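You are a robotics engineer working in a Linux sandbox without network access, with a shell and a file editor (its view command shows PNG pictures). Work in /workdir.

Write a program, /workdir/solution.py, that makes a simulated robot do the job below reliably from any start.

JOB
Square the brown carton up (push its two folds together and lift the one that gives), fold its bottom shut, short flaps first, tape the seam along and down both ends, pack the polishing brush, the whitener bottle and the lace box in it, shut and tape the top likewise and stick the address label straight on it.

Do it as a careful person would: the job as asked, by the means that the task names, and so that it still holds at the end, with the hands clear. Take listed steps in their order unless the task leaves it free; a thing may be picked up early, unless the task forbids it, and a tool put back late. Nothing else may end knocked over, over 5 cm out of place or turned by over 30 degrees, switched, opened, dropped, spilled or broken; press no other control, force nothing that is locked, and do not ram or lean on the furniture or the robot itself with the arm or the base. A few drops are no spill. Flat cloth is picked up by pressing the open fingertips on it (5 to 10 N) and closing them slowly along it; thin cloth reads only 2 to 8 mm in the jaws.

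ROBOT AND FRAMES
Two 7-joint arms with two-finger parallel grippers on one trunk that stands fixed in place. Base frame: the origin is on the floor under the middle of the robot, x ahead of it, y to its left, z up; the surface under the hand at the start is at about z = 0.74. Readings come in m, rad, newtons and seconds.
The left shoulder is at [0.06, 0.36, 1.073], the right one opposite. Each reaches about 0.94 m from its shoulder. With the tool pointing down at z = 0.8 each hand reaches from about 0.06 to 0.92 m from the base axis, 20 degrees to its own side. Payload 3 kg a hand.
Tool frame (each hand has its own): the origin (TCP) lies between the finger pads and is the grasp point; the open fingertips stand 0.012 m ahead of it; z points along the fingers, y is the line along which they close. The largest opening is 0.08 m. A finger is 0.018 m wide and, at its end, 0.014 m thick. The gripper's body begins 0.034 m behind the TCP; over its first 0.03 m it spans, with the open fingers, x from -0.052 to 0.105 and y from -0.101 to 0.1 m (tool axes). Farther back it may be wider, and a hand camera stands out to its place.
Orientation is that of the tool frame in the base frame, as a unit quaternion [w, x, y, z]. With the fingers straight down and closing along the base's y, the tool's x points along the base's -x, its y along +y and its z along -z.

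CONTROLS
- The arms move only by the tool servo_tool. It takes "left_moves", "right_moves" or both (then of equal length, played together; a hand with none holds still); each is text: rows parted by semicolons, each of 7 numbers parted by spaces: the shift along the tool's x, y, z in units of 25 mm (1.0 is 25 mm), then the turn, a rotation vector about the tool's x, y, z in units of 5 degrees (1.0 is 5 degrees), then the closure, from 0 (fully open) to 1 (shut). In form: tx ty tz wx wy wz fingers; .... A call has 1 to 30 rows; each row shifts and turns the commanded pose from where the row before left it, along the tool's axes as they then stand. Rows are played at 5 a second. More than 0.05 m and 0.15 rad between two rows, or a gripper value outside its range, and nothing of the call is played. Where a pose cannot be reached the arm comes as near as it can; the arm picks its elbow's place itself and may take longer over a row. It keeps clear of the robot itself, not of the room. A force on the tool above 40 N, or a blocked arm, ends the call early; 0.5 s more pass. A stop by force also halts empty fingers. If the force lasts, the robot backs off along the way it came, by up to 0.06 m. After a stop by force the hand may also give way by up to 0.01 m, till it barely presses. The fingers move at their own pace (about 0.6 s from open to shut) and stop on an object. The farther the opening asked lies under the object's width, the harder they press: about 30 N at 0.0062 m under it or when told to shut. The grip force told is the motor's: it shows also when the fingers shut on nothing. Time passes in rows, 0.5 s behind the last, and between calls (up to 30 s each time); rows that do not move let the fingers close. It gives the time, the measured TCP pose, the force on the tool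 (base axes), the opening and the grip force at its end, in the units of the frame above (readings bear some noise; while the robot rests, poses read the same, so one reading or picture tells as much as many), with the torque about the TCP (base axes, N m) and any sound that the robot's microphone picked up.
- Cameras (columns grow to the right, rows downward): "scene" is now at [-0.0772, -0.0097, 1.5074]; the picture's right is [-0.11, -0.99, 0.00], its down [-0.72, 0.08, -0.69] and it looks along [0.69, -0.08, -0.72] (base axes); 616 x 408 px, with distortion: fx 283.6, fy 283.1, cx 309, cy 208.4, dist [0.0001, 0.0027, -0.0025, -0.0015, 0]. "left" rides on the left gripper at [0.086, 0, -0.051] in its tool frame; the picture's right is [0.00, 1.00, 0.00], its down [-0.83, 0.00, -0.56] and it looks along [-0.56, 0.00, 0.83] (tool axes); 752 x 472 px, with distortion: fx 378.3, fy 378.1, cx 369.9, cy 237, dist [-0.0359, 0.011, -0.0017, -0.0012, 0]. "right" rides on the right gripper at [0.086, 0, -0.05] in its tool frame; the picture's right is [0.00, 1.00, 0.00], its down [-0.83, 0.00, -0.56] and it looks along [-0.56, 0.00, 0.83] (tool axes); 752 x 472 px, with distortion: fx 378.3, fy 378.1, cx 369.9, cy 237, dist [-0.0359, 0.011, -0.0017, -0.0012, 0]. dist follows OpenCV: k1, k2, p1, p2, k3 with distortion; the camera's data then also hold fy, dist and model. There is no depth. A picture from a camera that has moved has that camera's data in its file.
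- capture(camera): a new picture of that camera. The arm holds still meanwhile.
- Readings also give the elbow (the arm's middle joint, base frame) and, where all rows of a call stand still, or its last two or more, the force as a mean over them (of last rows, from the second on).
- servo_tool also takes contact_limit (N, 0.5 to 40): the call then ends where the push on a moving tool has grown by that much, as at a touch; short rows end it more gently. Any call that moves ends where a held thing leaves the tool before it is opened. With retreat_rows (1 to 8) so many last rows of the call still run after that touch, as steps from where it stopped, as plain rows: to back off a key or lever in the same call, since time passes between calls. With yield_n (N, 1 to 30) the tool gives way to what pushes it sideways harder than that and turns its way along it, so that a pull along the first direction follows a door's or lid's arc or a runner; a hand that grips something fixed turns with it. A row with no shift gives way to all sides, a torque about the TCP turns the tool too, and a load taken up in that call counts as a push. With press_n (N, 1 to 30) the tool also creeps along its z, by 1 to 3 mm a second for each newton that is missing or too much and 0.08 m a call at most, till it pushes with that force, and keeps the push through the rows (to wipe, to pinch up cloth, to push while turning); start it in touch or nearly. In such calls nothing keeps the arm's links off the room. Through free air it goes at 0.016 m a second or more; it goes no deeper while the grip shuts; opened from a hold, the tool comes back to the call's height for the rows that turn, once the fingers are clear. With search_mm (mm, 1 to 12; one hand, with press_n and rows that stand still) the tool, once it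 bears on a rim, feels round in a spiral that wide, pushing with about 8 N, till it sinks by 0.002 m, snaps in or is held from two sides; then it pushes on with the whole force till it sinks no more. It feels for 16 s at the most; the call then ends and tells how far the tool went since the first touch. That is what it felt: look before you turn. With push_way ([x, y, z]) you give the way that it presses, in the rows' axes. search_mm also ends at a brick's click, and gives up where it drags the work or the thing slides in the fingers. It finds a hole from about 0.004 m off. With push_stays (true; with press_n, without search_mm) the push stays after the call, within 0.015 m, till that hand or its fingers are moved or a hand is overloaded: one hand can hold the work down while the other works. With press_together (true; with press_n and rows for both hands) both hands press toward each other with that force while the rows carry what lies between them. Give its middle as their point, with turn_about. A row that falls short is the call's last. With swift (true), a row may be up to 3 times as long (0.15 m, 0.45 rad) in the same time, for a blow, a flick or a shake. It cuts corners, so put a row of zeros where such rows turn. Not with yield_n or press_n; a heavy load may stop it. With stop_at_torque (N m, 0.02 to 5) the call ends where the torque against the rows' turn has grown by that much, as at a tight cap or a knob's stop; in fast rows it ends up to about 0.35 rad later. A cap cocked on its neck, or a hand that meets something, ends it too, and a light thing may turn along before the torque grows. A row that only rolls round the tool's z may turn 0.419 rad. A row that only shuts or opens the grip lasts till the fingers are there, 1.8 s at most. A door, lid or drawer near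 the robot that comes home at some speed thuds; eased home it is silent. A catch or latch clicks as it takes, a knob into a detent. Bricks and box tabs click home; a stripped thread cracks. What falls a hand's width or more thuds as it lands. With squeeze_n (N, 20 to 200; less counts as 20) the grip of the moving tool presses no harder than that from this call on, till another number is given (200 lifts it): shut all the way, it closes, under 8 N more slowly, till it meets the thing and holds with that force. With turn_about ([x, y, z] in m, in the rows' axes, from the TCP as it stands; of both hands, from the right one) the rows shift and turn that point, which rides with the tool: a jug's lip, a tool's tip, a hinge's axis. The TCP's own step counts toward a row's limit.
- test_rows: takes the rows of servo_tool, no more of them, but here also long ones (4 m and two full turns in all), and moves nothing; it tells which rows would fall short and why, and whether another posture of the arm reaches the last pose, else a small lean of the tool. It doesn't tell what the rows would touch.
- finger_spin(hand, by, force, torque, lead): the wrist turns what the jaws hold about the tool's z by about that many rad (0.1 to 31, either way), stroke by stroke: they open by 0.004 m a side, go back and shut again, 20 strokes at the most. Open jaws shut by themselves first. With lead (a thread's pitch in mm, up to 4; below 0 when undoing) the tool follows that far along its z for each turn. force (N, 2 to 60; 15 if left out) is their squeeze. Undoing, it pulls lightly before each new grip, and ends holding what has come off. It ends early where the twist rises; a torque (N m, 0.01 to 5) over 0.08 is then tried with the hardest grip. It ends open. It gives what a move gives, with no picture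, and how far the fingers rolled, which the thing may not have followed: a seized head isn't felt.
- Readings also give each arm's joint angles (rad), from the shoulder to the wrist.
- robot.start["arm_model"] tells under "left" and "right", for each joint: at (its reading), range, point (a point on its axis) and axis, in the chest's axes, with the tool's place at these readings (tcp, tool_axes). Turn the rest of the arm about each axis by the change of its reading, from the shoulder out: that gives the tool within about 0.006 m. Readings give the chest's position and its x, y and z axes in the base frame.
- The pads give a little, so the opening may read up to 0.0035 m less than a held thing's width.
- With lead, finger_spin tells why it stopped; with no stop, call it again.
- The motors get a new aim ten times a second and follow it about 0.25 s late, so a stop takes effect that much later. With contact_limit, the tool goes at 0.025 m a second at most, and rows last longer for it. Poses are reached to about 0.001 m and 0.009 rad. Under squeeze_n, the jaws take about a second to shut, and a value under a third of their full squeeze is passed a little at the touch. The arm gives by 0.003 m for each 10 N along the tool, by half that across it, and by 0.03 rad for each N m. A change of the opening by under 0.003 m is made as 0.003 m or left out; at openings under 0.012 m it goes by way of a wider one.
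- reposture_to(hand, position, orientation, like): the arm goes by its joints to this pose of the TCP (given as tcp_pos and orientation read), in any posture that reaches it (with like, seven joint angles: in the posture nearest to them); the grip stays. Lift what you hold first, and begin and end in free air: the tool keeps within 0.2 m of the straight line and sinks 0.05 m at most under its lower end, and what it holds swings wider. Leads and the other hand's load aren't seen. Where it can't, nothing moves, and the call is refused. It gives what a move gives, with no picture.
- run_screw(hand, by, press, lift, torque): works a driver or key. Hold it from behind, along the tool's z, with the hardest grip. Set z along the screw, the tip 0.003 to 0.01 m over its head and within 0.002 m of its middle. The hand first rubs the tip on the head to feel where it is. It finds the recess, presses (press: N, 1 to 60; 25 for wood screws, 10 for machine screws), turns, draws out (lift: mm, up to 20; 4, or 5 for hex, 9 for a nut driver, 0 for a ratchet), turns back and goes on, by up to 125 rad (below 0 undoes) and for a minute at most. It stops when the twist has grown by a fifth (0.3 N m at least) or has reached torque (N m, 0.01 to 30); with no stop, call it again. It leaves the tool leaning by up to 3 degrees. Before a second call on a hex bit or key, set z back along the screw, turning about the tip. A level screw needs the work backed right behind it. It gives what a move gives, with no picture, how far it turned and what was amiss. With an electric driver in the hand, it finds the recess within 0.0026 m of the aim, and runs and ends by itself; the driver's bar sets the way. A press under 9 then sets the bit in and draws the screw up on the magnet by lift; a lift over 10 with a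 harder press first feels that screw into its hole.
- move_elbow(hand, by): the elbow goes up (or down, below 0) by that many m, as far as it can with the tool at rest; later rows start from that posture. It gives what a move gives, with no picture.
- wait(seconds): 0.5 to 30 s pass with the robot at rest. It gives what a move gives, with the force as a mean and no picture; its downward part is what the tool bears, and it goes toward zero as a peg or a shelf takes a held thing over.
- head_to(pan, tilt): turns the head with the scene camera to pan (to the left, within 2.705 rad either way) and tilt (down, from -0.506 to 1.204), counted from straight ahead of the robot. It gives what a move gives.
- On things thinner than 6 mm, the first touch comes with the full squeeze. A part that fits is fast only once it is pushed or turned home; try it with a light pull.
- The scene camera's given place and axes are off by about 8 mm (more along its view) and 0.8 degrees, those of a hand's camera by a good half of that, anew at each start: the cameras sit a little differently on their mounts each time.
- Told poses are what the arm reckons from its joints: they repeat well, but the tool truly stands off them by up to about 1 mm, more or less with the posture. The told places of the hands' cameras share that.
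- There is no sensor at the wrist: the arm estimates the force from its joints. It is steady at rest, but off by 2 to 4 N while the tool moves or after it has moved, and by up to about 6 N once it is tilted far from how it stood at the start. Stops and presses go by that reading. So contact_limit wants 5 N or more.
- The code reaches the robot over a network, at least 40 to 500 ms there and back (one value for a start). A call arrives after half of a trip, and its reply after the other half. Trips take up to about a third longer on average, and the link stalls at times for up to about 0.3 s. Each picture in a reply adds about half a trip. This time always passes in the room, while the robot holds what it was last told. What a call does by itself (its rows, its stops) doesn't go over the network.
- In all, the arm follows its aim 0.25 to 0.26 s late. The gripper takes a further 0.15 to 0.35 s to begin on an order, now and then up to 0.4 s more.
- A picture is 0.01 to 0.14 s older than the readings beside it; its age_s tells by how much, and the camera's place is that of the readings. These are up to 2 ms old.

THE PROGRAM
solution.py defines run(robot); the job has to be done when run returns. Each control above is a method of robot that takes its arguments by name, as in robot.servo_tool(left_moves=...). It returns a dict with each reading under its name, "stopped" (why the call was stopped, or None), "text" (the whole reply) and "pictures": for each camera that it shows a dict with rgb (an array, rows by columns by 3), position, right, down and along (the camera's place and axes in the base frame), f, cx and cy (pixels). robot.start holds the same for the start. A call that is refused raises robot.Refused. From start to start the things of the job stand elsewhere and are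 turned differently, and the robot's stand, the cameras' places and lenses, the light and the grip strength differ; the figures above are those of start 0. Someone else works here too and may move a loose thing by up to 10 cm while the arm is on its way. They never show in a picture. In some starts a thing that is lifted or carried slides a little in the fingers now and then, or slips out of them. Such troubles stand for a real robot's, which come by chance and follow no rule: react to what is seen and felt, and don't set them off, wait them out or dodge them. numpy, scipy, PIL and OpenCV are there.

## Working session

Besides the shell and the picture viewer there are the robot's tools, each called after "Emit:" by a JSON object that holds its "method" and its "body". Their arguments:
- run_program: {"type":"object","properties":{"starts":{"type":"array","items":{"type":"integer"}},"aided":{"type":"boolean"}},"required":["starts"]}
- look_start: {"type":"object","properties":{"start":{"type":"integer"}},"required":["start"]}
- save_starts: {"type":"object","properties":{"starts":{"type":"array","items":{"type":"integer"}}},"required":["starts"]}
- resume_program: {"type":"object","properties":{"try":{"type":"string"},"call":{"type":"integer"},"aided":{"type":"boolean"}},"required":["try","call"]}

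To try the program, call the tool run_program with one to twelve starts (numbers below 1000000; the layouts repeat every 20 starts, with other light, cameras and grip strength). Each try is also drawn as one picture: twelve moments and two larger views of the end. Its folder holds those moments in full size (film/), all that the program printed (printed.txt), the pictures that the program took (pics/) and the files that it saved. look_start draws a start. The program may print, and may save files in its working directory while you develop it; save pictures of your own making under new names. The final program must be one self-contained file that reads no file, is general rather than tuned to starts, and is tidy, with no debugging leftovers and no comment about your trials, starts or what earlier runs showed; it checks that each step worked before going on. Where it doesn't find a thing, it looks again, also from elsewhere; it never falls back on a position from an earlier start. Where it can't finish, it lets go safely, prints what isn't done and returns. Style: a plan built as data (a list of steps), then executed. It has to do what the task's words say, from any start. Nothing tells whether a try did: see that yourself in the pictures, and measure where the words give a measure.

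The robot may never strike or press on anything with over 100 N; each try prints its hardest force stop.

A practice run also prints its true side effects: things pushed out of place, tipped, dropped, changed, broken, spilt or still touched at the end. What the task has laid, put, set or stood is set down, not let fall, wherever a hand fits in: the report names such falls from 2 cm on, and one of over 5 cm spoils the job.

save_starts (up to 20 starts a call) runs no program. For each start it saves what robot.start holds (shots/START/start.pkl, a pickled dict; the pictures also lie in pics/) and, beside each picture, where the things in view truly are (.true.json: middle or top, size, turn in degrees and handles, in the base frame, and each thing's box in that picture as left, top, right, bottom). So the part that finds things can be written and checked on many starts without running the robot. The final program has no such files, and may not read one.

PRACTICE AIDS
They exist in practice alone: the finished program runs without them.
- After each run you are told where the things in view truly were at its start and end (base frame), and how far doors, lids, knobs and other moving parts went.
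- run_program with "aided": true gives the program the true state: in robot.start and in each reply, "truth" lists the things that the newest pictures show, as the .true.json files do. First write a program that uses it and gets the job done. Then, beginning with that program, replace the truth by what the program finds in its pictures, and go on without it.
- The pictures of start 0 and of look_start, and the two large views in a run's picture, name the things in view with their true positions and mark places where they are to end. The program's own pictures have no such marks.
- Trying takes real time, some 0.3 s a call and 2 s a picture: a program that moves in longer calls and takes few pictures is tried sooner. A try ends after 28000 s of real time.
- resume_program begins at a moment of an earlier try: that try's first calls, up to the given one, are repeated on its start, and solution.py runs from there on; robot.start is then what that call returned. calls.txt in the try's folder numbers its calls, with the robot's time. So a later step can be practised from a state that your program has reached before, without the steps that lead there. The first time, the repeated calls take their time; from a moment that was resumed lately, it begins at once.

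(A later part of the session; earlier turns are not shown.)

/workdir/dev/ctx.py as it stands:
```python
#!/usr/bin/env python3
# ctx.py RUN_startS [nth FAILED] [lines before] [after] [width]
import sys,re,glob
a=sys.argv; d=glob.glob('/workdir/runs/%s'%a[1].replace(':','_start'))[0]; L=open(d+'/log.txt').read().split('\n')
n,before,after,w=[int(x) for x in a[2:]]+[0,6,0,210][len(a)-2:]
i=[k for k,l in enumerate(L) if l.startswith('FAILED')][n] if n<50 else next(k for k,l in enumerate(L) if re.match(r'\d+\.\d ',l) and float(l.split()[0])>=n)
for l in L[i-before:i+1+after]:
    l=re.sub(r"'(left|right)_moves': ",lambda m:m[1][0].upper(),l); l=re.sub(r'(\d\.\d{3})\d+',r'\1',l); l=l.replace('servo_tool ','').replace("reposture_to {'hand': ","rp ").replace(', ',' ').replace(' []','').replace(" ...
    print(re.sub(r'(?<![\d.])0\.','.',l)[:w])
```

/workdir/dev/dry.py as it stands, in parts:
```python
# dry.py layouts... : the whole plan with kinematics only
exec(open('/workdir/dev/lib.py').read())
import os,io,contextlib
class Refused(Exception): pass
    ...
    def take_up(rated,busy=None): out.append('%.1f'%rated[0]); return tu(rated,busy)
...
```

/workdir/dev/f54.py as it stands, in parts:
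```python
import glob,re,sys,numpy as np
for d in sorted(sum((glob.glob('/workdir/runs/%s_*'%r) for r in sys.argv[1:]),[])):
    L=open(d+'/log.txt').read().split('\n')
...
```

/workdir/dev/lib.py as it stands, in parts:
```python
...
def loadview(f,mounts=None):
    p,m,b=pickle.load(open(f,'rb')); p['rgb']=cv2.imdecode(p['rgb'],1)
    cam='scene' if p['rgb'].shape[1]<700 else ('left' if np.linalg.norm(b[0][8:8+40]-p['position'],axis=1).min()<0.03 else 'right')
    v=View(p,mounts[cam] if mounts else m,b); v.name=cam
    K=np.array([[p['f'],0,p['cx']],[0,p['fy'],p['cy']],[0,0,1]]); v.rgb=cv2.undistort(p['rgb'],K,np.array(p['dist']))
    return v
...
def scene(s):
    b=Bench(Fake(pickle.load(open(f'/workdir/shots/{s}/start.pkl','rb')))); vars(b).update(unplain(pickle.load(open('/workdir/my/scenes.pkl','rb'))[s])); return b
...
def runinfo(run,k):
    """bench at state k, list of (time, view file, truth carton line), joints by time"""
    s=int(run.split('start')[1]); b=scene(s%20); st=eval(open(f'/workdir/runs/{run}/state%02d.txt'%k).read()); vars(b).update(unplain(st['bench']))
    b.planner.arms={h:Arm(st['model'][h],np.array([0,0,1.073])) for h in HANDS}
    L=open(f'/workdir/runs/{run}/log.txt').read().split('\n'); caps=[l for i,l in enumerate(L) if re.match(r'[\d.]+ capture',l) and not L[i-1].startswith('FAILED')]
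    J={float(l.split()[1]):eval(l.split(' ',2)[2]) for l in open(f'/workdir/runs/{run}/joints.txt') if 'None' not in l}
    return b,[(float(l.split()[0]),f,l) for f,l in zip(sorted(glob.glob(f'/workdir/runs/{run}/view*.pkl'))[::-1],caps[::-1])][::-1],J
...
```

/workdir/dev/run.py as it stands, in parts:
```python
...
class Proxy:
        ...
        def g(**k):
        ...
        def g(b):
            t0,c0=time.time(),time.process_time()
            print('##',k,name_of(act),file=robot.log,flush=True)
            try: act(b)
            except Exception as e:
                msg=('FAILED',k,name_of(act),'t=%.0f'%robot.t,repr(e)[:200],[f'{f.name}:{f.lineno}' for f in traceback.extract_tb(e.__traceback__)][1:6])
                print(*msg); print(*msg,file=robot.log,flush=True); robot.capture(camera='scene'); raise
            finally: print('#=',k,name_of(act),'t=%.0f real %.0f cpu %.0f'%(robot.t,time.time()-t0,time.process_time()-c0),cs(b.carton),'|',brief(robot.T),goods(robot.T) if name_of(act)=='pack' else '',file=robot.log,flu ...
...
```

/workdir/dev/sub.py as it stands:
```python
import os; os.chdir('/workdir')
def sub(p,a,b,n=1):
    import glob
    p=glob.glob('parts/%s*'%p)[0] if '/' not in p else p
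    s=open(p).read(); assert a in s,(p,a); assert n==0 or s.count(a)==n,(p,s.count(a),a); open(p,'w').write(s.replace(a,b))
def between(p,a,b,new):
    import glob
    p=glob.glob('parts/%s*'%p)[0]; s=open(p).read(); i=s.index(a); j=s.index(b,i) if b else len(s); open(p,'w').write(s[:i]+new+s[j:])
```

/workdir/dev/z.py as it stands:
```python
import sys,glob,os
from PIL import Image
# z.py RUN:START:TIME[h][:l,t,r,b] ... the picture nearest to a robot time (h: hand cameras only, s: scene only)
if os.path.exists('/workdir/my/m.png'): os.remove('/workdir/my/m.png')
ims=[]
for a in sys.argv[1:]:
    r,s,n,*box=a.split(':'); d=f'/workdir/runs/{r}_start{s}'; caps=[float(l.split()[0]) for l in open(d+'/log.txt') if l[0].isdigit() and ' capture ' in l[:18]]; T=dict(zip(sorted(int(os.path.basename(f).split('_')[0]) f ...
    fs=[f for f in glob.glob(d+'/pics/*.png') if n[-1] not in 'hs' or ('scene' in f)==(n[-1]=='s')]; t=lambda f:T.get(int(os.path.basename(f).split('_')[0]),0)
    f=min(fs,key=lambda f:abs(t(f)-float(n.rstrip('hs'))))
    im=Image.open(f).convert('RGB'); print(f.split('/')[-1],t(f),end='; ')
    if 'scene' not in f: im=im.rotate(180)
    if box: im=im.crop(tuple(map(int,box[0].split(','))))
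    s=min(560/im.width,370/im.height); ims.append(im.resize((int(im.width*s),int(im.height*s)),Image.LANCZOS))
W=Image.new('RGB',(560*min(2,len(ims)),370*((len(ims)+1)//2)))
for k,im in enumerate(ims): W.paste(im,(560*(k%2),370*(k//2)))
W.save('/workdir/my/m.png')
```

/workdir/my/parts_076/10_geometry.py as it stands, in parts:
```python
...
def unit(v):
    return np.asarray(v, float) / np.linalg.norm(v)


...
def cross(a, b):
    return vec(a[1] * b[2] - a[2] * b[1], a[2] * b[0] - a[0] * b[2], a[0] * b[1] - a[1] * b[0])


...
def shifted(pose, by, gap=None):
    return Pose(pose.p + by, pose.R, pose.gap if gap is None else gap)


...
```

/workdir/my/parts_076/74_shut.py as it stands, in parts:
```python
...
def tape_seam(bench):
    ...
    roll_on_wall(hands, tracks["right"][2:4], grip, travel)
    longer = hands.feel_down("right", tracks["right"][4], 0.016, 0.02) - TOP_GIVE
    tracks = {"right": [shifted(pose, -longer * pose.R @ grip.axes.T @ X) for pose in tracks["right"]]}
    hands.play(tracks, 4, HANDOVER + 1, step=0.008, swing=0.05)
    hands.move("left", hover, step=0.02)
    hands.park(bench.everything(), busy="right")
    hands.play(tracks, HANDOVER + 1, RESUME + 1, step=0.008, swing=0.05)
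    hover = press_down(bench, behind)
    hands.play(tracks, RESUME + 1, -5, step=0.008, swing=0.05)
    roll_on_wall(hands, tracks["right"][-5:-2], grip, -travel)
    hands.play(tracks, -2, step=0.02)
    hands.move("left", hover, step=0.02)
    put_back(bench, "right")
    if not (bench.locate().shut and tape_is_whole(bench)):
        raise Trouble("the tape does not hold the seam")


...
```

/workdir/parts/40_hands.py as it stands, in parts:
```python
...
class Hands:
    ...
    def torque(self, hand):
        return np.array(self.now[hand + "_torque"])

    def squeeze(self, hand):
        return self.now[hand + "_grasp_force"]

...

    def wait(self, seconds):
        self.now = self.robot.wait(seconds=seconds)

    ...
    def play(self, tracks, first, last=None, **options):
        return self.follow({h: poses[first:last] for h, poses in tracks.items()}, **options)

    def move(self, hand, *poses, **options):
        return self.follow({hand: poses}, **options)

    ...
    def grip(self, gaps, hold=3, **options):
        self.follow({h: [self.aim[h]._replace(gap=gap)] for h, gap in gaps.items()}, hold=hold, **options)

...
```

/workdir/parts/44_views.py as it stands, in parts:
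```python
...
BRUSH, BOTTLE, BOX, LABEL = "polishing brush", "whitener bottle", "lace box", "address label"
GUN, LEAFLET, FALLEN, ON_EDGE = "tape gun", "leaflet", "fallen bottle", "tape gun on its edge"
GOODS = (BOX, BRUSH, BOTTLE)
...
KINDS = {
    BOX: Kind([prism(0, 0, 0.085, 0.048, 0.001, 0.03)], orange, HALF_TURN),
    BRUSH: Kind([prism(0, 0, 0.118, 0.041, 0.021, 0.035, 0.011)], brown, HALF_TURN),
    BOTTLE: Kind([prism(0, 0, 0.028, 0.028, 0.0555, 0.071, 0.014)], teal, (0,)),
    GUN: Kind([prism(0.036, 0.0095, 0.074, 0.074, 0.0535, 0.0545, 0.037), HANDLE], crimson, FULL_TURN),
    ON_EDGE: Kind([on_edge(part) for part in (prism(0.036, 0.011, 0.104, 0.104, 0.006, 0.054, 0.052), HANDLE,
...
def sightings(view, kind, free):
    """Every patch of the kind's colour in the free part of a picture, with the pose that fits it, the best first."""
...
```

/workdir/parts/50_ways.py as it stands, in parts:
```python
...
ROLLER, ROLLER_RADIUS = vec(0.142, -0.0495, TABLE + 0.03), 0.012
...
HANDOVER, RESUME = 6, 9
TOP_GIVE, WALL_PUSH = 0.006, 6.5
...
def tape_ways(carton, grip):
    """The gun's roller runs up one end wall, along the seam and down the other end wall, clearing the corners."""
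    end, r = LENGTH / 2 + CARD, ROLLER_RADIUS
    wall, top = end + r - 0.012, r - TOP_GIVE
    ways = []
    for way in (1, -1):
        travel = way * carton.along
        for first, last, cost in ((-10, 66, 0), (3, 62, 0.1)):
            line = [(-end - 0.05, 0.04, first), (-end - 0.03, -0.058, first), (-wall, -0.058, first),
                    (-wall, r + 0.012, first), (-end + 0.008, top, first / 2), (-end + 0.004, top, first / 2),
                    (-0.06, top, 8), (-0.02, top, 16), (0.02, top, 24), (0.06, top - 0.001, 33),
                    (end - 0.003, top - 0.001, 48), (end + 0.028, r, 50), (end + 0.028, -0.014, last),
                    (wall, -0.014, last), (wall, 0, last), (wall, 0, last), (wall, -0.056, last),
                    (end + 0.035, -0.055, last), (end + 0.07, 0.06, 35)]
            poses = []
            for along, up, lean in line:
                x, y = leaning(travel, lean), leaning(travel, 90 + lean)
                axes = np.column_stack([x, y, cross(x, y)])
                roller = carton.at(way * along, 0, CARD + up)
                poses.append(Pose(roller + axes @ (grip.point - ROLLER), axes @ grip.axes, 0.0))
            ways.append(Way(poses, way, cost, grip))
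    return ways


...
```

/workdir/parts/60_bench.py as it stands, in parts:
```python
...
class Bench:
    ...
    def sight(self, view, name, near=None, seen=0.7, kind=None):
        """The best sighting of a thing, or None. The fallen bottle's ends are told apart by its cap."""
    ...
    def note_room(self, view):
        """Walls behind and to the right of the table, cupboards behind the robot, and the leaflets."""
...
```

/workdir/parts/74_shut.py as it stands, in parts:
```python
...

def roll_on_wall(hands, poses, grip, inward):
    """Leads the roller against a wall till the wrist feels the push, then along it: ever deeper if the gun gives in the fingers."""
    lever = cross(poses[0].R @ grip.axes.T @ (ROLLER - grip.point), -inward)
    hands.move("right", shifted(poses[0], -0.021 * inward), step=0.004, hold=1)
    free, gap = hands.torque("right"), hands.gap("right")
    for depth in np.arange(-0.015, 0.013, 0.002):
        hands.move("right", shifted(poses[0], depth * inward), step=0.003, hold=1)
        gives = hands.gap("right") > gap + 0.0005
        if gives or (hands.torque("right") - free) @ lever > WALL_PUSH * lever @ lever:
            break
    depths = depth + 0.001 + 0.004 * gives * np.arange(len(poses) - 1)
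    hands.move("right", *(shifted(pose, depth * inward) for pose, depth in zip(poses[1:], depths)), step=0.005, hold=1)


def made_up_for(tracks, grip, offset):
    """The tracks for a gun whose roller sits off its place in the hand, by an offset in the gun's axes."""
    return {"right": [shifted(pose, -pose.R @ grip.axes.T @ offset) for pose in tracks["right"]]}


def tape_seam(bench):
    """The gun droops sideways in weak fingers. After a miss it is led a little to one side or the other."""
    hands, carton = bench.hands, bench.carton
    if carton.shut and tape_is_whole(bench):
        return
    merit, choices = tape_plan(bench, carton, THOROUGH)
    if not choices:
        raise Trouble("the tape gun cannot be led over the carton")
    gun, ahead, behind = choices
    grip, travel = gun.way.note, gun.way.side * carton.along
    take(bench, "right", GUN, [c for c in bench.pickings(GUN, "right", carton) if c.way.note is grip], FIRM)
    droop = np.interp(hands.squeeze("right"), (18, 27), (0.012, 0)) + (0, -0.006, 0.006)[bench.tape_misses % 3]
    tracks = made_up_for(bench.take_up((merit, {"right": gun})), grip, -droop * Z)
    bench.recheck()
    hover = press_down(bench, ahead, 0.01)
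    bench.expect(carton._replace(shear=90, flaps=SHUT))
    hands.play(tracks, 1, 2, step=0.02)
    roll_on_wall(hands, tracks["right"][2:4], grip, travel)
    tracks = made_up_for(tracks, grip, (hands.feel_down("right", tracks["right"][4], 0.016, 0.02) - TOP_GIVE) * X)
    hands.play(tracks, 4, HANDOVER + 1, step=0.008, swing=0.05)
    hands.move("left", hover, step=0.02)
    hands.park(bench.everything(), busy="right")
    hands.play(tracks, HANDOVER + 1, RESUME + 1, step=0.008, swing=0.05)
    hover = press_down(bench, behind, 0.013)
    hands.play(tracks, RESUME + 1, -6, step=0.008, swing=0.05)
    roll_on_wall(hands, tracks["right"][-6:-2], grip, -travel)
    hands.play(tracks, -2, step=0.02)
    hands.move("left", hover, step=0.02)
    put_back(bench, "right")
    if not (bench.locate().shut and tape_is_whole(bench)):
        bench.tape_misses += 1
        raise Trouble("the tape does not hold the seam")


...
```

```bash
cd /workdir && cat > dev/f55.py <<'EOF'
exec(open('/workdir/dev/lib.py').read())
# near-wall presses: per pass, the push (by torque and force) and the gap at each step
for d in sorted(sum((glob.glob('/workdir/runs/%s'%r.replace(':','_start')) for r in sys.argv[1:]),[])):
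    L=open(d+'/log.txt').read().split('\n')
    for i,l in enumerate(L):
        if ' GUN ' in l and 'FAILED' not in L[i-1]:
            seg=list(itertools.takewhile(lambda x:not x.startswith('#='),L[i:]))
            R=[x for x in seg if "servo_tool {'right_moves'" in x]
            try: k=next(j for j,x in enumerate(R) if int(re.search(r"moves': (\d+)",x)[1])>=15)
            except StopIteration: continue
            def P(x):
                m=re.search(r"r p(\[.*?\]) F(\[.*?\]) g(\S+)/(\d+) T(\[.*?\])",x); return np.array(eval(m[1])),np.array(eval(m[2])),float(m[3]),int(m[4]),np.array(eval(m[5]))
            S=[P(x) for x in R[1:k+1]]
            if len(S)<3: continue
            u=unit((S[-2][0]-S[0][0])*(1,1,0)); n=cross(Z,u)
            print(d[-3:],l.split()[0],'F',S[0][3],'steps',len(S)-2,'push',' '.join('%.1f'%(-(s[1]-S[0][1])@u) for s in S[-5:]),'tq',' '.join('%.2f'%((s[4]-S[0][4])@n) for s in S[-5:]),'gap',' '.join('%.1f'%s[2] for s in S[-4:]),'z %.3f'%S[0][0][2],'rip'*('rip' in R[k]),'FAIL'*any('FAILED' in x for x in seg))
EOF
python3 dev/f55.py 089:151 089:153 089:140 089:146 089:154 089:159 088:121
```

```text
121 300.2 F 22 steps 8 push 3.8 3.8 5.0 4.0 -1.0 tq 0.53 0.70 0.72 0.76 -0.11 gap 22.2 22.4 22.6 22.0 z 1.047 rip 
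140 361.0 F 23 steps 10 push 4.0 4.9 4.3 3.7 -2.0 tq 0.72 0.64 0.74 0.75 -0.11 gap 22.4 22.6 22.7 22.1 z 1.047 rip 
140 931.8 F 24 steps 9 push 5.8 5.8 5.1 5.5 -2.1 tq 0.87 0.85 0.80 0.88 0.03 gap 22.4 22.6 22.7 22.1 z 0.963 rip 
146 344.2 F 24 steps 9 push 4.7 5.5 5.3 5.0 -0.4 tq 0.50 0.56 0.61 0.58 -0.10 gap 22.3 22.3 22.6 22.0 z 1.047 rip 
146 837.2 F 24 steps 9 push 5.7 6.8 6.9 6.1 0.2 tq 0.69 0.93 1.06 0.92 0.08 gap 22.3 22.3 22.6 22.0 z 0.963 rip 
151 323.6 F 21 steps 9 push 3.2 4.2 4.1 4.4 0.1 tq 0.51 0.56 0.63 0.59 -0.15 gap 22.3 22.3 22.6 22.0 z 1.046  FAIL
151 500.8 F 21 steps 7 push 3.7 4.0 3.8 3.7 0.4 tq 0.57 0.64 0.61 0.64 -0.17 gap 22.3 22.3 22.6 22.0 z 1.047  FAIL
151 681.5 F 21 steps 8 push 4.0 4.9 4.5 5.3 1.0 tq 0.61 0.62 0.58 0.57 -0.01 gap 22.3 22.3 22.6 22.0 z 1.046 rip 
151 1246.3 F 21 steps 9 push 4.7 5.8 4.6 4.7 -0.4 tq 0.54 0.71 0.73 0.75 0.05 gap 22.3 22.3 22.6 22.0 z 0.963  FAIL
151 1411.5 F 21 steps 8 push 4.0 4.3 5.7 5.2 -1.1 tq 0.60 0.76 0.66 0.92 0.16 gap 22.3 22.3 22.6 22.0 z 0.963  FAIL
151 1597.2 F 21 steps 8 push 4.3 4.1 4.8 3.9 -0.2 tq 0.67 0.71 0.84 0.65 0.02 gap 22.3 22.3 22.6 22.0 z 0.963  FAIL
151 1784.1 F 20 steps 8 push 2.6 3.5 3.3 3.2 -0.3 tq 0.77 0.80 0.79 0.77 0.12 gap 22.3 22.3 22.6 22.0 z 0.963  FAIL
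151 1952.3 F 21 steps 8 push 3.6 4.5 4.5 4.1 -0.9 tq 0.56 0.70 0.75 0.70 0.13 gap 22.3 22.3 22.6 22.0 z 0.963 rip 
153 379.4 F 21 steps 9 push 3.8 3.9 4.6 5.8 -0.3 tq 0.69 0.72 0.83 0.78 0.06 gap 22.5 22.6 22.8 22.1 z 1.047 rip 
153 887.9 F 21 steps 9 push 4.0 3.4 4.9 3.5 -1.3 tq 0.78 0.79 0.75 0.86 0.07 gap 22.3 22.6 22.8 22.1 z 0.963 rip 
154 498.1 F 25 steps 9 push 5.0 4.4 4.7 5.7 -0.7 tq 0.87 0.70 0.77 0.68 -0.12 gap 22.2 22.2 22.6 21.8 z 1.047 rip 
154 1122.8 F 25 steps 7 push 5.3 5.0 4.4 4.2 -0.3 tq 0.80 0.89 0.97 0.94 0.18 gap 22.2 22.2 22.6 21.8 z 0.962 rip 
159 545.0 F 39 steps 9 push 8.3 7.9 8.8 7.6 0.7 tq 1.03 1.02 1.07 1.14 -0.13 gap 22.4 22.4 22.7 21.9 z 1.046 rip FAIL
159 784.9 F 39 steps 9 push 7.2 6.1 5.9 5.9 -0.0 tq 1.08 1.11 1.06 1.16 -0.13 gap 22.4 22.4 22.7 21.9 z 1.047 rip 
159 1360.3 F 39 steps 9 push 2.3 4.0 5.3 4.6 -0.3 tq 1.01 1.10 1.11 1.16 0.12 gap 22.1 22.1 22.4 21.9 z 0.963 rip 
```

```bash
cd /workdir && python3 dev/ctx.py 089:159 1 45 0 200 | grep -v "^[0-9.]* rp" | grep -v OTHER | head -24; python3 dev/z.py 089:159:680.1h 089:159:675.2h; python3 dev/f55.py 087:* 083:* 089:* | awk '{r=($0~/ rip/); f=($0~/FAIL/); n[r" "f]++} END{for(k in n) print "rip,fail="k, n[k]}'; python3 dev/f55.py 087:* 083:* 089:* | grep -v " rip" | grep -v FAIL | cut -c1-150
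```

```text
617.2 {R3} l p[.703 -.284 .944] F[1.2 -3.2 18.0] g.0/30 r p[.335 -.37 1.025] F[-3.1 -3.3 -7.5] g21.9/39 T[-.01 .05 -.55]
618.2 {R2} l p[.703 -.284 .944] F[1.2 -3.2 18.0] g.0/30 r p[.336 -.370 1.024] F[-2.2 -3.3 -5.9] g21.9/39 T[-.1 .08 -.42]
619.1 {R2} l p[.703 -.284 .944] F[1.2 -3.2 17.7] g.0/30 r p[.339 -.370 1.024] F[-2.1 -2.7 -6.7] g21.9/39 T[-.14 .03 -.45]
620.1 {R2} l p[.703 -.284 .944] F[1.3 -3.3 17.9] g.0/30 r p[.340 -.369 1.025] F[-2.5 -2.1 -7.0] g21.9/39 T[-.09 .03 -.58]
621.1 {R2} l p[.703 -.284 .944] F[1.3 -3.2 17.9] g.0/30 r p[.341 -.370 1.024] F[-5.6 -3.5 -6.0] g21.9/39 T[-.1 .23 -.6]
622.1 {R2} l p[.702 -.284 .944] F[1.3 -3.3 17.9] g.0/30 r p[.344 -.369 1.025] F[-6.9 -3.1 -5.8] g21.9/39 T[-.18 .24 -.63]
623.1 {R2} l p[.702 -.284 .944] F[1.3 -3.3 17.9] g.0/30 r p[.346 -.369 1.024] F[-6.0 -2.9 -8.2] g21.9/39 T[.04 .24 -.52]
624.0 {R2} l p[.703 -.284 .944] F[1.4 -3.2 18.4] g.0/30 r p[.348 -.369 1.024] F[-4.3 -4.4 -7.4] g21.9/39 T[.0 .23 -.28]
625.0 {R2} l p[.702 -.284 .944] F[1.1 -3.2 18.1] g.0/30 r p[.350 -.369 1.024] F[-5.1 -4.5 -6.0] g21.9/39 T[-.05 .32 -.25] ['heard: rip']
626.0 {R2} l p[.703 -.284 .944] F[1.4 -3.4 18.4] g.0/30 r p[.352 -.37 1.024] F[-6.9 -3.7 -7.7] g21.9/39 T[.07 .3 -.53]
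627.0 {R2} l p[.703 -.284 .945] F[1.5 -3.2 18.6] g.0/30 r p[.353 -.369 1.024] F[-5.5 -4.2 -7.3] g21.9/39 T[-.05 .33 -.36]
628.0 {R2} l p[.703 -.284 .945] F[1.6 -3.3 18.8] g.0/30 r p[.355 -.369 1.024] F[-5.8 -2.3 -6.2] g21.9/39 T[-.12 .41 -.38]
628.9 {R2} l p[.703 -.284 .945] F[1.6 -3.3 19.1] g.0/31 r p[.357 -.369 1.024] F[-6.5 -4.1 -5.8] g21.9/38 T[-.18 .43 -.41]
629.9 {R2} l p[.703 -.284 .946] F[1.9 -3.2 19.5] g.0/31 r p[.359 -.369 1.025] F[-7.0 -3.6 -6.2] g21.9/39 T[-.2 .5 -.45]
633.9 {R17} l p[.702 -.284 .945] F[.7 -3.7 17.6] g.0/31 r p[.360 -.370 .982] F[-8.7 -5.9 -5.5] g22.1/39 T[-.14 .65 -.53]
637.2 {R12} l p[.702 -.284 .944] F[-.1 -2.6 15.8] g.0/30 r p[.343 -.369 1.150] F[-3.3 -2.9 -6.7] g22.1/39 T[.15 -.14 -.56] ['heard: snap']
638.6 {L4} l p[.701 -.283 .993] F[-.6 -2.1 -.4] g.0/31 r p[.344 -.369 1.149] F[-1.8 -2.0 -5.7] g22.1/39 T[-.04 -.12 -.4]
650.2 test_rows {R1} l pNone FNone g.0/0 r pNone FNone g.0/0  ['every row is in reach']
652.0 {R5} l p[.400 .519 1.219] F[-1.1 -1.3 1.1] g.0/31 r p[.702 -.694 .790] F[-2.4 -.9 -4.9] g21.9/39 T[-.02 -.09 -.1]
653.1 {R3} l p[.400 .519 1.219] F[-1.2 -1.1 1.2] g.0/30 r p[.702 -.693 .776] F[-1.1 -.5 -3.3] g21.9/39 T[-.03 .13 -.08]
655.1 {R7} l p[.400 .519 1.219] F[-1.1 -1.1 1.1] g.0/30 r p[.702 -.693 .770] F[-1.0 -.7 -3.4] g21.9/39 T[.05 .16 .04]
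656.9 {R4} l p[.400 .519 1.219] F[-1.6 -1.1 1.0] g.0/30 r p[.702 -.694 .770] F[-1.3 -1.2 -.4] g58.1/0 T[.09 -.16 .01]
658.5 {R5} l p[.400 .519 1.219] F[-1.1 -.7 1.4] g.0/30 r p[.702 -.693 .879] F[-.8 -.8 -1.1] g58.1/0 T[.03 -.06 -.04]
666.8 capture 'scene'}  [.659 -.456 .876] 16.0/90 LBF=97 LW=89 FBF=90 BBF=90
328_right.png 680.1; 324_right.png 675.2; rip,fail=1 0 64
rip,fail=1 1 14
rip,fail=0 1 17
```

```bash
cd /workdir && cat > /tmp/e3.py <<'EOF'
exec(open('/workdir/dev/sub.py').read())
sub('50', "(wall, 0, last), (wall, 0, last), ", "(wall, 0, last), ")
between('74', "def roll_on_wall", "def made_up_for", '''def roll_on_wall(hands, poses, grip, inward, deeper):
    """Leads the roller against a wall till the wrist feels the push or the gun gives in the fingers, then along the wall."""
    lever = cross(poses[0].R @ grip.axes.T @ (ROLLER - grip.point), -inward)
    hands.move("right", shifted(poses[0], -0.021 * inward), step=0.004, hold=1)
    free, gap = hands.torque("right"), hands.gap("right")
    for depth in np.arange(-0.015, 0.013, 0.002):
        hands.move("right", shifted(poses[0], depth * inward), step=0.003, hold=1)
        if (hands.torque("right") - free) @ lever > WALL_PUSH * lever @ lever or hands.gap("right") > gap + 0.0005:
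            break
    depths = depth + 0.001 + np.linspace(deeper, 2 * deeper, len(poses))
    hands.move("right", *(shifted(pose, depth * inward) for pose, depth in zip(poses, depths)), step=0.005, hold=1)


''')
sub('74', "hands.play(tracks, RESUME + 1, -6, step", "hands.play(tracks, RESUME + 1, -5, step")
sub('74', 'tracks["right"][-6:-2], grip, -travel)', 'tracks["right"][-5:-2], grip, -travel, deeper)')
sub('74', '''    hands.play(tracks, 1, 2, step=0.02)
    roll_on_wall(hands, tracks["right"][2:4], grip, travel)
''', '''    for more in (0, 0.002, 0.004):
        hands.play(tracks, 0, 2, step=0.02)
        roll_on_wall(hands, tracks["right"][2:4], grip, travel, deeper + more)
        if hands.heard("rip"):
            break
''')
sub('74', '''    tracks = made_up_for(bench.take_up((merit, {"right": gun})), grip, -droop * Z)
''', '''    deeper = np.interp(hands.squeeze("right"), (23, 32), (0.0035, 0))
    tracks = made_up_for(bench.take_up((merit, {"right": gun})), grip, -droop * Z)
''')
sub('74', '"""The gun droops sideways in weak fingers. After a miss it is led a little to one side or the other."""', '"""In weak fingers the gun droops sideways and gives at the walls. After a miss it is led a little to one side."""')
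sub('40', '''    def wait(self, seconds):''', '''    def heard(self, sound):
        return any(line.startswith("heard") and sound in line for line in self.now["text"].split("\\n"))

    def wait(self, seconds):''')
EOF
python3 /tmp/e3.py
grep -n capture runs/089_start149/log.txt | head -12 | cut -c1-60 | tr '\n' ' '; cat dev/lib.py; python3 dev/z.py 089:149:4s 089:149:16h 089:149:30h 089:149:38h
```

```text
5:5.3 capture {'camera': 'scene'}  None None/None  7:8.0 capture {'camera': 'scene'}  None None/None  9:9.9 capture {'camera': 'scene'}  None None/None  11:11.6 capture {'camera': 'scene'}  None None/None  13:13.4 capture {'camera': 'scene'}  [0.431, -0.201, 0.742]  18:18.4 capture {'camera': 'left'}  [0.431, -0.201, 0.742] - 20:22.2 capture {'camera': 'left'}  [0.431, -0.201, 0.742] - 22:25.3 capture {'camera': 'left'}  [0.431, -0.201, 0.742] - 27:32.8 capture {'camera': 'right'}  [0.431, -0.201, 0.742]  29:36.5 capture {'camera': 'right'}  [0.431, -0.201, 0.742]  31:39.6 capture {'camera': 'right'}  [0.431, -0.201, 0.742]  33:42.1 capture {'camera': 'scene'}  [0.431, -0.201, 0.742]  import pickle,json,glob,sys,time
exec(''.join(open(f).read() for f in sorted(glob.glob('/workdir/parts/[0-8]*.py'))))
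np.set_printoptions(precision=3,suppress=True,linewidth=220)
_r=open('/workdir/dev/run.py').read()
exec(_r[_r.index('def cs('):_r.index('def save(')])
def truth(s):
    T={}
    for f in glob.glob(f'/workdir/shots/{s%20}/pics/*.true.json'):
        for t in json.load(open(f))['things']: T[t['name'].replace('red ','')]=t
    return T
def loadview(f,mounts=None):
    p,m,b=pickle.load(open(f,'rb')); p['rgb']=cv2.imdecode(p['rgb'],1)
    cam='scene' if p['rgb'].shape[1]<700 else ('left' if np.linalg.norm(b[0][8:8+40]-p['position'],axis=1).min()<0.03 else 'right')
    v=View(p,mounts[cam] if mounts else m,b); v.name=cam
    K=np.array([[p['f'],0,p['cx']],[0,p['fy'],p['cy']],[0,0,1]]); v.rgb=cv2.undistort(p['rgb'],K,np.array(p['dist']))
    return v
def state(run,k): return unplain(eval(open(glob.glob(f'/workdir/runs/{run}*/state%02d.txt'%k)[0]).read())['bench'])
def up(v,z): return cv2.resize(v.rgb,None,fx=z,fy=z,interpolation=cv2.INTER_CUBIC)
def px(q,z): return ((q+.5)*z-.5).round().astype(np.int32)
def draw(v,im,c,z,col=(0,255,0)):
    for q in v.project(edge_pieces(v,c)[0](c)): cv2.line(im,tuple(px(q[0],z)),tuple(px(q[-1],z)),col)
def sheet(ims,cols):
    h=max(i.shape[0] for i in ims); w=max(i.shape[1] for i in ims); W=np.zeros((h*((len(ims)+cols-1)//cols),w*cols,3),np.uint8)
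    for k,i in enumerate(ims): W[h*(k//cols):h*(k//cols)+i.shape[0],w*(k%cols):w*(k%cols)+i.shape[1]]=i
    cv2.imwrite('/workdir/my/m.png',W[...,::-1])
class Fake:
    def __init__(s,d): s.start=d
def scene(s):
    b=Bench(Fake(pickle.load(open(f'/workdir/shots/{s}/start.pkl','rb')))); vars(b).update(unplain(pickle.load(open('/workdir/my/scenes.pkl','rb'))[s])); return b
import re
def runinfo(run,k):
    """bench at state k, list of (time, view file, truth carton line), joints by time"""
    s=int(run.split('start')[1]); b=scene(s%20); st=eval(open(f'/workdir/runs/{run}/state%02d.txt'%k).read()); vars(b).update(unplain(st['bench']))
    b.planner.arms={h:Arm(st['model'][h],np.array([0,0,1.073])) for h in HANDS}
    L=open(f'/workdir/runs/{run}/log.txt').read().split('\n'); caps=[l for i,l in enumerate(L) if re.match(r'[\d.]+ capture',l) and not L[i-1].startswith('FAILED')]
    J={float(l.split()[1]):eval(l.split(' ',2)[2]) for l in open(f'/workdir/runs/{run}/joints.txt') if 'None' not in l}
    return b,[(float(l.split()[0]),f,l) for f,l in zip(sorted(glob.glob(f'/workdir/runs/{run}/view*.pkl'))[::-1],caps[::-1])][::-1],J
def true_carton(l,like):
    m=re.search(r"\} \[(.*?)\] (\S+)/90",l)
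    if not m: return None
    t=np.array(eval(m[1])); ty=float(m[2]); c=min((t[:2]+s*heading(ty+90)[:2]*0.0868 for s in(1,-1)),key=lambda c:math.dist(c,like[1:3]))
    return like._replace(stance=UPRIGHT if t[2]<0.83 else BOTTOM_UP,x=c[0],y=c[1],yaw=like.yaw+wrap(ty-like.yaw,180))
005_scene.png 5.3; 018_left.png 18.4; 030_right.png 32.8; 032_right.png 36.5; 
```

View /workdir/my/m.png

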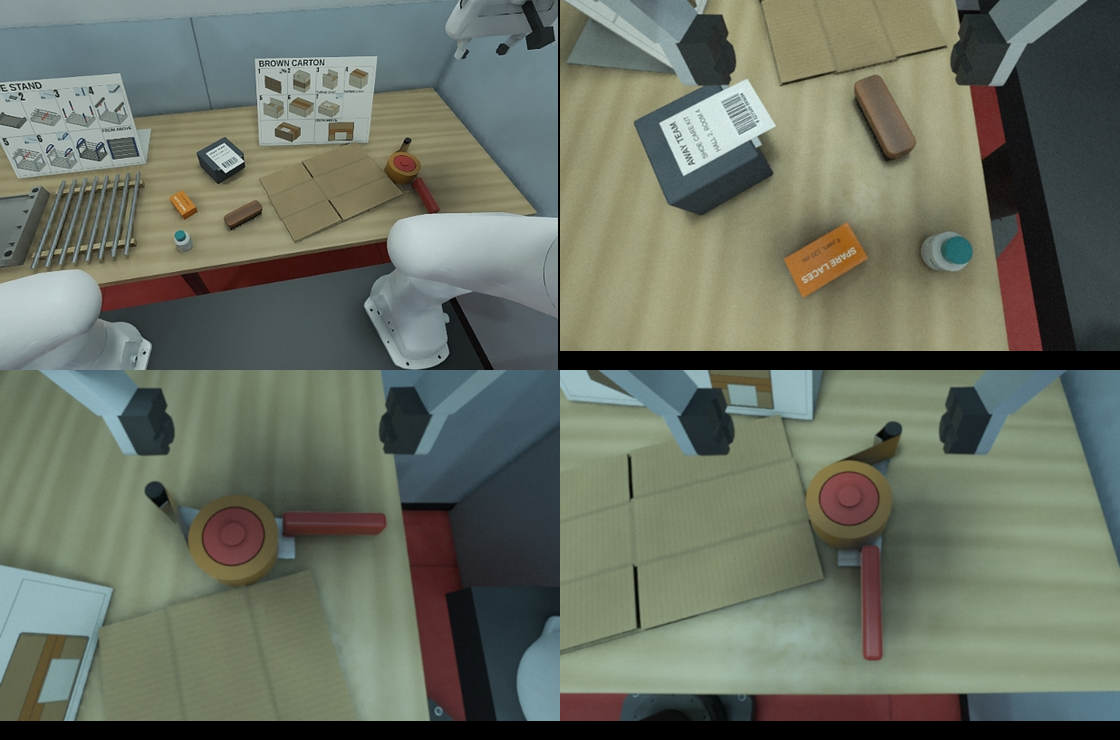

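```bash
cd /workdir && cat parts/44_views.py
```

```text
# ---------------------------------------------------------------- pictures

class View:
    """An undistorted picture with its camera's place, the colours relative to the table's, and what the arms hide."""

    def __init__(self, picture, mount, balls):
        self.mount = mount
        self.told_place = np.array(picture["position"])
        self.told_axes = np.column_stack([picture[axis] for axis in ("right", "down", "along")])
        self.focus = vec(picture["f"], picture.get("fy", picture["f"]))
        self.centre = vec(picture["cx"], picture["cy"])
        K = np.array([[self.focus[0], 0, self.centre[0]], [0, self.focus[1], self.centre[1]], [0, 0, 1]])
        rgb = cv2.undistort(np.asarray(picture["rgb"], np.float32), K, np.array(picture.get("dist", np.zeros(5))))
        self.size = np.array(rgb.shape[1::-1])
        red, green, blue = np.moveaxis(np.log(cv2.GaussianBlur(rgb, (0, 0), 0.8) + 8), 2, 0)
        colour = np.dstack([green, red - green, blue - green])
        self.rays = self.ray(np.dstack(np.meshgrid(*(np.arange(n) for n in self.size))))
        self.arm_depth = self.depth_of(*balls)
        wood = (np.abs(colour - vec(4.9, 0.1, -0.35)) < vec(1.1, 0.22, 0.26)).all(2) & (self.arm_depth > 2)
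        self.colour = (colour - (np.median(colour[wood], 0) if wood.any() else 0)).astype(np.float32)
        redness = self.colour[..., 1] - 0.5 * self.colour[..., 2]
        self.tone = np.dstack([2 * np.exp(self.colour[..., 0] / 2), 2.5 * redness])
        self.redness = cv2.GaussianBlur(redness, (0, 0), 1.2)

    def camera(self):
        """The camera's place and axes, set right by what is known of its mount."""
        return (self.told_place + self.told_axes @ self.mount[:3],
                self.told_axes @ cv2.Rodrigues(self.mount[3:].copy())[0])

    def ray(self, pixels):
        flat = (pixels - self.centre) / self.focus
        rays = np.concatenate([flat, np.ones_like(flat[..., :1])], -1) @ self.camera()[1].T
        return rays / np.linalg.norm(rays, axis=-1, keepdims=True)

    def project(self, points):
        place, axes = self.camera()
        own = (points - place) @ axes
        return own[..., :2] / np.maximum(own[..., 2:], 0.01) * self.focus + self.centre

    def on_level(self, rays, z):
        place = self.camera()[0]
        return place + rays * (z - place[2]) / np.minimum(rays[..., 2:], -1e-3)

    def depth_of(self, centres, radii):
        """For each pixel, how far away the nearest of the balls is."""
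        offsets = centres - self.camera()[0]
        far = np.linalg.norm(offsets, axis=1)
        apart = far > radii + 0.035
        offsets, far, radii = offsets[apart], far[apart], radii[apart] + 0.004 + 0.012 * far[apart]
        hit = self.rays[2::4, 2::4] @ offsets.T > np.sqrt(far ** 2 - radii ** 2)
        return cv2.resize(np.where(hit, far - radii, 9).min(2, initial=9), self.size, interpolation=cv2.INTER_NEAREST)

    def sample(self, image, pixels):
        flat = pixels.reshape(len(pixels), -1, 2).astype(np.float32)
        values = cv2.remap(image.astype(np.float32, copy=False), flat, None, cv2.INTER_LINEAR)
        return values.reshape(pixels.shape[:-1] + image.shape[2:])

    def shows(self, points):
        """Whether points lie in the picture and in front of the arms."""
        depth = self.sample(cv2.erode(self.arm_depth, np.ones((3, 3))), self.project(points))
        return depth > np.linalg.norm(points - self.camera()[0], axis=-1)


# ---------------------------------------------------------------- the loose things

Kind = namedtuple("Kind", "parts colour yaws")
Sighting = namedtuple("Sighting", "pose view outline patch match seen")


def prism(x, y, length, width, low, high, rounding=0.0):
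    """The corners of an upright block or cylinder that stands on the table, in its thing's axes."""
    corners = [vec(x + np.sign(cos(a)) * (length / 2 - rounding), y + np.sign(sin(a)) * (width / 2 - rounding), 0)
               + rounding * heading(a) for a in (np.arange(7.5, 360, 15) if rounding else range(45, 360, 90))]
    return np.array([corner + (TABLE + z) * Z for corner in corners for z in (low, high)])


def on_edge(points):
    """Points of the tape gun when it rests on its roller and its handle's end."""
    return (points - vec(-0.152, -0.028, TABLE + 0.03)) @ (turn(Y, -6.5) @ turn(X, 90)).T + vec(-0.152, 0, TABLE)


def white(light, red, blue):
    return (light > np.maximum(-0.35, cv2.dilate(light, np.ones((7, 7))) - 0.5)) & (blue > 0.11) & (abs(red + 0.11) < 0.14)


def orange(light, red, blue):
    glare = (light > 0) & (red > -0.05) & (red + blue > 0.11)
    return (red > 0.17) & (red - blue > 0.38) | glare


def brown(light, red, blue):
    return (red + 0.5 * blue > 0.085) & (red < 0.4) & (blue > -0.13) & (red > 0.02)


def crimson(light, red, blue):
    return (red > 0.36) & (blue > -0.12) | (red > 0.1) & (blue > 0.14)


def teal(light, red, blue):
    return red < -0.3


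BRUSH, BOTTLE, BOX, LABEL = "polishing brush", "whitener bottle", "lace box", "address label"
GUN, LEAFLET, FALLEN, ON_EDGE = "tape gun", "leaflet", "fallen bottle", "tape gun on its edge"
GOODS = (BOX, BRUSH, BOTTLE)
UPSET = {BOTTLE: FALLEN, GUN: ON_EDGE}
SYMMETRY = {BOX: 180, BRUSH: 180, BOTTLE: 0.01, LABEL: 180, GUN: 360, FALLEN: 360}
HALF_TURN, FULL_TURN = range(-90, 90, 30), range(0, 360, 30)
FALLEN_CAP = vec(0.028, 0, TABLE + 0.021)
HANDLE = prism(-0.087, -0.017, 0.129, 0.02, 0.016, 0.044, 0.004)
KINDS = {
    BOX: Kind([prism(0, 0, 0.085, 0.048, 0.001, 0.03)], orange, HALF_TURN),
    BRUSH: Kind([prism(0, 0, 0.118, 0.041, 0.021, 0.035, 0.011)], brown, HALF_TURN),
    BOTTLE: Kind([prism(0, 0, 0.028, 0.028, 0.0555, 0.071, 0.014)], teal, (0,)),
    GUN: Kind([prism(0.036, 0.0095, 0.074, 0.074, 0.0535, 0.0545, 0.037), HANDLE], crimson, FULL_TURN),
    ON_EDGE: Kind([on_edge(part) for part in (prism(0.036, 0.011, 0.104, 0.104, 0.006, 0.054, 0.052), HANDLE,
                                              prism(0.115, -0.0495, 0.076, 0.024, 0.006, 0.054, 0.012))],
                  lambda *colour: crimson(*colour) | orange(*colour), FULL_TURN),
    LABEL: Kind([prism(0, 0, 0.114, 0.076, 0.0745, 0.075)], white, (-30, 0, 30)),
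    LEAFLET: Kind([np.array([(x, y, z) for y in (-0.21, 0.21) for x, z in ((0, TABLE), (0.1, 1.03))])], white, (0,)),
    FALLEN: Kind([np.array([(x, r * cos(a), FALLEN_CAP[2] + r * sin(a)) for a in FULL_TURN
                            for x, r in ((-0.0355, 0.0205), (0.015, 0.0205), (0.0355, 0.014))])],
                 lambda *colour: white(*colour) | teal(*colour), FULL_TURN),
}
ON_ITS_SIDE = {
    BOX: Kind([prism(0, 0, 0.085, 0.03, 0.001, 0.048)], orange, HALF_TURN),
    BRUSH: Kind([prism(0, 0, 0.118, 0.037, 0.002, 0.038, 0.008)], lambda *colour: brown(*colour) | (colour[0] < -0.8), HALF_TURN),
}


def posed(points, pose):
    """Points of a thing that stands at (x, y, yaw)."""
    return points @ turn(Z, pose[2]).T + vec(pose[0], pose[1], 0)


def hulls(view, kind, pose):
    flat = [view.project(posed(part, pose)) for part in kind.parts]
    return [points[cv2.convexHull(points.astype(np.float32), returnPoints=False)[:, 0]] for points in flat]


def misfit(view, kind, pose, outline):
    """How many pixels the outline lies outside of the thing, less an even spread that blur accounts for."""
    distances = []
    for hull in hulls(view, kind, pose):
        sides = np.roll(hull, -1, 0) - hull
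        normals = sides[:, ::-1] * (1, -1) / (np.linalg.norm(sides, axis=1, keepdims=True) + 1e-9)
        distances.append((outline @ normals.T - (hull * normals).sum(1)).max(1))
    distances = np.min(distances, 0)
    return distances - np.clip(np.average(distances, weights=1 / (1 + (distances / 2) ** 4)), -1.5, 1.5)


def shape_of(view, outlines):
    mask = np.zeros(view.arm_depth.shape, np.uint8)
    for outline in outlines:
        cv2.fillConvexPoly(mask, np.clip(outline, -5000, 5000).round().astype(np.int32), 1)
    return mask > 0


def outlines_of(mask):
    return [c[:, 0] for c in cv2.findContours(mask.astype(np.uint8), cv2.RETR_EXTERNAL, cv2.CHAIN_APPROX_NONE)[0]]


def grown(mask, by=1):
    return cv2.dilate(mask.astype(np.uint8), np.ones((2 * by + 1, 2 * by + 1))) > 0


def agreement(view, kind, pose, patch, free):
    """How well a thing at a pose matches a patch of the picture, and how much of it would be in sight."""
    shapes = hulls(view, kind, pose)
    model = shape_of(view, shapes) & free
    return ((model & grown(patch) | patch & grown(model)).sum() / (1 + (model | patch).sum()),
            model.sum() / (1 + sum(cv2.contourArea(shape.astype(np.float32)) for shape in shapes)))


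def sightings(view, kind, free):
    """Every patch of the kind's colour in the free part of a picture, with the pose that fits it, the best first."""
    inner = cv2.erode(free.astype(np.uint8), np.ones((5, 5)), borderValue=0)
    mask = cv2.morphologyEx((kind.colour(*np.moveaxis(view.colour, 2, 0)) & free).astype(np.uint8),
                            cv2.MORPH_CLOSE, np.ones((3, 3)))
    mask = cv2.morphologyEx(mask, cv2.MORPH_OPEN, np.ones((3, 3)))
    corners = np.concatenate(kind.parts)
    middle, reach = corners.mean(0), np.linalg.norm(np.ptp(corners, axis=0)[:2])
    patches = [outline for outline in outlines_of(mask) if len(outline) > 14]
    places = np.array([view.on_level(view.ray(patch.mean(0)), middle[2]) for patch in patches])
    found = []
    for patch, place in zip(patches, places):
        if len(kind.parts) == 1:
            group = outlines_of(shape_of(view, [cv2.convexHull(patch)]))
        else:
            group = [p for p, other in zip(patches, places) if np.linalg.norm(other - place) < 0.7 * reach]
        outline = np.concatenate(group)
        spread = view.on_level(view.ray(outline), middle[2])
        outline = outline[inner[outline[:, 1], outline[:, 0]] > 0].astype(float)
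        if len(outline) < 12 or not 0.4 < np.linalg.norm(np.ptp(spread, axis=0)) / reach < 2.6:
            continue
        outline = outline[::1 + len(outline) // 90]
        fits = [least_squares(lambda xy: misfit(view, kind, (*xy, yaw), outline), (spread.mean(0) - turn(Z, yaw) @ middle)[:2],
                              x_scale=0.01, loss="soft_l1", max_nfev=8) for yaw in kind.yaws]
        fit, yaw = min(zip(fits, kind.yaws), key=lambda tried: tried[0].cost)
        pose = (*fit.x, yaw)
        for loss in ("soft_l1", "cauchy"):
            pose = least_squares(lambda pose: misfit(view, kind, pose, outline), pose, x_scale=(0.01, 0.01, 10), loss=loss,
                                 max_nfev=15).x
        pose[2] = wrap(pose[2])
        filled = (cv2.fillPoly(np.zeros_like(mask), group, 1) > 0) & free
        found.append(Sighting(pose, view, outline, filled, *agreement(view, kind, pose, filled, free)))
    return sorted(found, key=lambda s: -s.match * min(1, s.seen + 0.2))


def bare_wood(view, xs, ys):
    """For a grid of points at the table's height, whether they show bare wood and whether they show at all."""
    grid = np.stack(np.broadcast_arrays(xs[:, None], ys, TABLE), -1)
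    light, red, blue = np.moveaxis(view.sample(view.colour, view.project(grid)), 2, 0)
    shown = view.shows(grid)
    return (light > -0.45) & (np.abs(red) < 0.12) & (np.abs(blue) < 0.1) & shown, shown


def table_top(view):
    """The table, from where its wood begins ahead of the robot and ends to the right."""
    xs, ys = np.arange(0.1, 1.3, 0.004), np.arange(0.3, -1.4, -0.01)
    wood, shown = bare_wood(view, xs, ys)
    ahead = ys > -0.45
    rows = np.flatnonzero(wood[:, ahead].sum(1) > 0.5 * np.maximum(shown[:, ahead].sum(1), 20))
    if not len(rows):
        raise Trouble("the table is not to be seen")
    front = xs[rows[0]]
    deep = (xs > front + 0.25) & (xs < front + 0.6)
    right = ys[np.flatnonzero(wood[deep].sum(0) > 0.3 * np.maximum(shown[deep].sum(0), 10))[-1]]
    return upright_block((front + 0.34, right + 1.0), 0, 0.68, 2.0, TABLE - 0.04, TABLE)


def other_work(view, edge, beyond):
    """A low block over whatever covers the table to the left of the job's things."""
    xs, ys = edge + np.arange(0.05, 0.35, 0.005), beyond + np.arange(0.07, 0.5, 0.003)
    wood, shown = bare_wood(view, xs, ys)
    covered = np.flatnonzero(wood.sum(0) < 0.5 * np.maximum(shown.sum(0), 10))
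    return upright_block((edge + 0.22, ys[covered.min(initial=len(ys) - 1)] + 0.39), 0, 0.4, 0.8, TABLE, TABLE + 0.03)


def calibrate(seen, mounts):
    """Adjusts the cameras' mounts so that all sightings of each thing agree. Gives the things' poses."""
    names = list(seen)
    spread = np.concatenate([np.repeat((0.006, 0.01) if camera == "scene" else (0.003, 0.005), 3) for camera in mounts])

    def residuals(numbers):
        for mount, values in zip(mounts.values(), numbers[:18].reshape(3, 6)):
            mount[:] = values
        misses = [misfit(s.view, KINDS[name], pose, s.outline) for name, pose in zip(names, numbers[18:].reshape(-1, 3))
                  for s in seen[name]]
        return np.concatenate([numbers[:18] / spread]
                              + [np.sign(m) * np.sqrt(np.log1p(m ** 2) * 20 / len(m)) for m in misses])

    numbers = np.concatenate([np.zeros(18)] + [np.median([s.pose for s in seen[name]], 0) for name in names])
    scale = np.concatenate([spread, np.tile((0.005, 0.005, 3), len(names))])
    numbers = least_squares(residuals, numbers, x_scale=scale, max_nfev=40, ftol=1e-4).x
    residuals(numbers)
    return dict(zip(names, numbers[18:].reshape(-1, 3)))
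```

```bash
cd /workdir && cat > /tmp/t1.py <<'EOF'
exec(open('/workdir/dev/lib.py').read())
b=scene(9); b.things={}; b.carton=None
fs=sorted(glob.glob('/workdir/runs/089_start149/view*.pkl'))
for f in fs[1:14]:
    v=loadview(f)
    if v.name=='scene': b.note_room(v)
    out=[]
    for name in (*GOODS,LABEL,GUN):
        ss=sightings(v,KINDS[name],b.free(v))
        s=b.sight(v,name,seen=0.5)
        out.append('%s %s%s'%(name.split()[-1],'+' if s else '-',[(round(x.match,2),round(x.seen,2),np.round(x.pose,2).tolist()) if not s else round(x.match,2) for x in ss[:1]]))
    print(f[-7:-4],v.name,*out)
EOF
python3 /tmp/t1.py 2>&1 | cut -c1-260
```

```text
002 scene box +[np.float64(0.98)] brush +[np.float64(0.99)] bottle +[np.float64(0.99)] label +[np.float64(0.99)] gun -[(np.float64(0.36), np.float64(0.84), [0.37, -0.63, -147.05])]
003 scene box +[np.float64(0.98)] brush +[np.float64(0.98)] bottle +[np.float64(0.99)] label +[np.float64(0.99)] gun -[(np.float64(0.34), np.float64(0.87), [0.37, -0.58, -171.15])]
004 scene box +[np.float64(0.99)] brush +[np.float64(0.98)] bottle +[np.float64(0.97)] label +[np.float64(0.99)] gun -[(np.float64(0.39), np.float64(0.85), [0.38, -0.58, -170.33])]
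005 scene box +[np.float64(0.97)] brush +[np.float64(0.98)] bottle +[np.float64(0.99)] label +[np.float64(0.99)] gun -[(np.float64(0.32), np.float64(1.1), [0.44, -0.6, -129.9])]
006 scene box +[np.float64(0.99)] brush +[np.float64(0.99)] bottle +[np.float64(0.99)] label +[np.float64(1.0)] gun +[np.float64(0.98)]
007 left box +[np.float64(1.0)] brush +[np.float64(1.0)] bottle +[np.float64(1.0)] label +[np.float64(0.96)] gun -[(np.float64(0.28), np.float64(0.34), [0.26, 0.13, -90.08])]
008 left box +[np.float64(1.0)] brush +[np.float64(1.0)] bottle +[np.float64(0.99)] label +[np.float64(0.89)] gun -[(np.float64(0.12), np.float64(0.51), [0.24, 0.3, 90.19])]
009 left box +[np.float64(1.0)] brush +[np.float64(1.0)] bottle +[np.float64(0.99)] label +[np.float64(0.89)] gun -[(np.float64(0.1), np.float64(0.64), [0.25, 0.27, 89.92])]
010 right box -[(np.float64(0.64), np.float64(1.03), [0.49, -0.55, 0.88])] brush -[(np.float64(0.11), np.float64(1.03), [0.35, -0.61, -0.39])] bottle -[] label -[(np.float64(0.72), np.float64(0.96), [0.65, -0.43, -46.34])] gun +[np.float64(0.98)]
011 right box +[np.float64(0.81)] brush -[(np.float64(0.65), np.float64(1.02), [0.37, -0.55, -7.62])] bottle -[] label -[(np.float64(0.79), np.float64(0.7), [0.63, -0.46, -5.71])] gun +[np.float64(0.98)]
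012 right box +[np.float64(0.88)] brush -[(np.float64(0.36), np.float64(1.01), [0.42, -0.57, 54.44])] bottle -[] label -[(np.float64(0.35), np.float64(1.01), [0.57, -0.4, -38.91])] gun +[np.float64(0.99)]
013 scene box +[np.float64(0.99)] brush +[np.float64(0.98)] bottle +[np.float64(0.99)] label +[np.float64(0.99)] gun +[np.float64(0.68)]
014 scene box +[np.float64(0.99)] brush +[np.float64(0.98)] bottle +[np.float64(0.99)] label +[np.float64(0.99)] gun -[(np.float64(0.35), np.float64(0.88), [0.37, -0.57, -171.66])]
```

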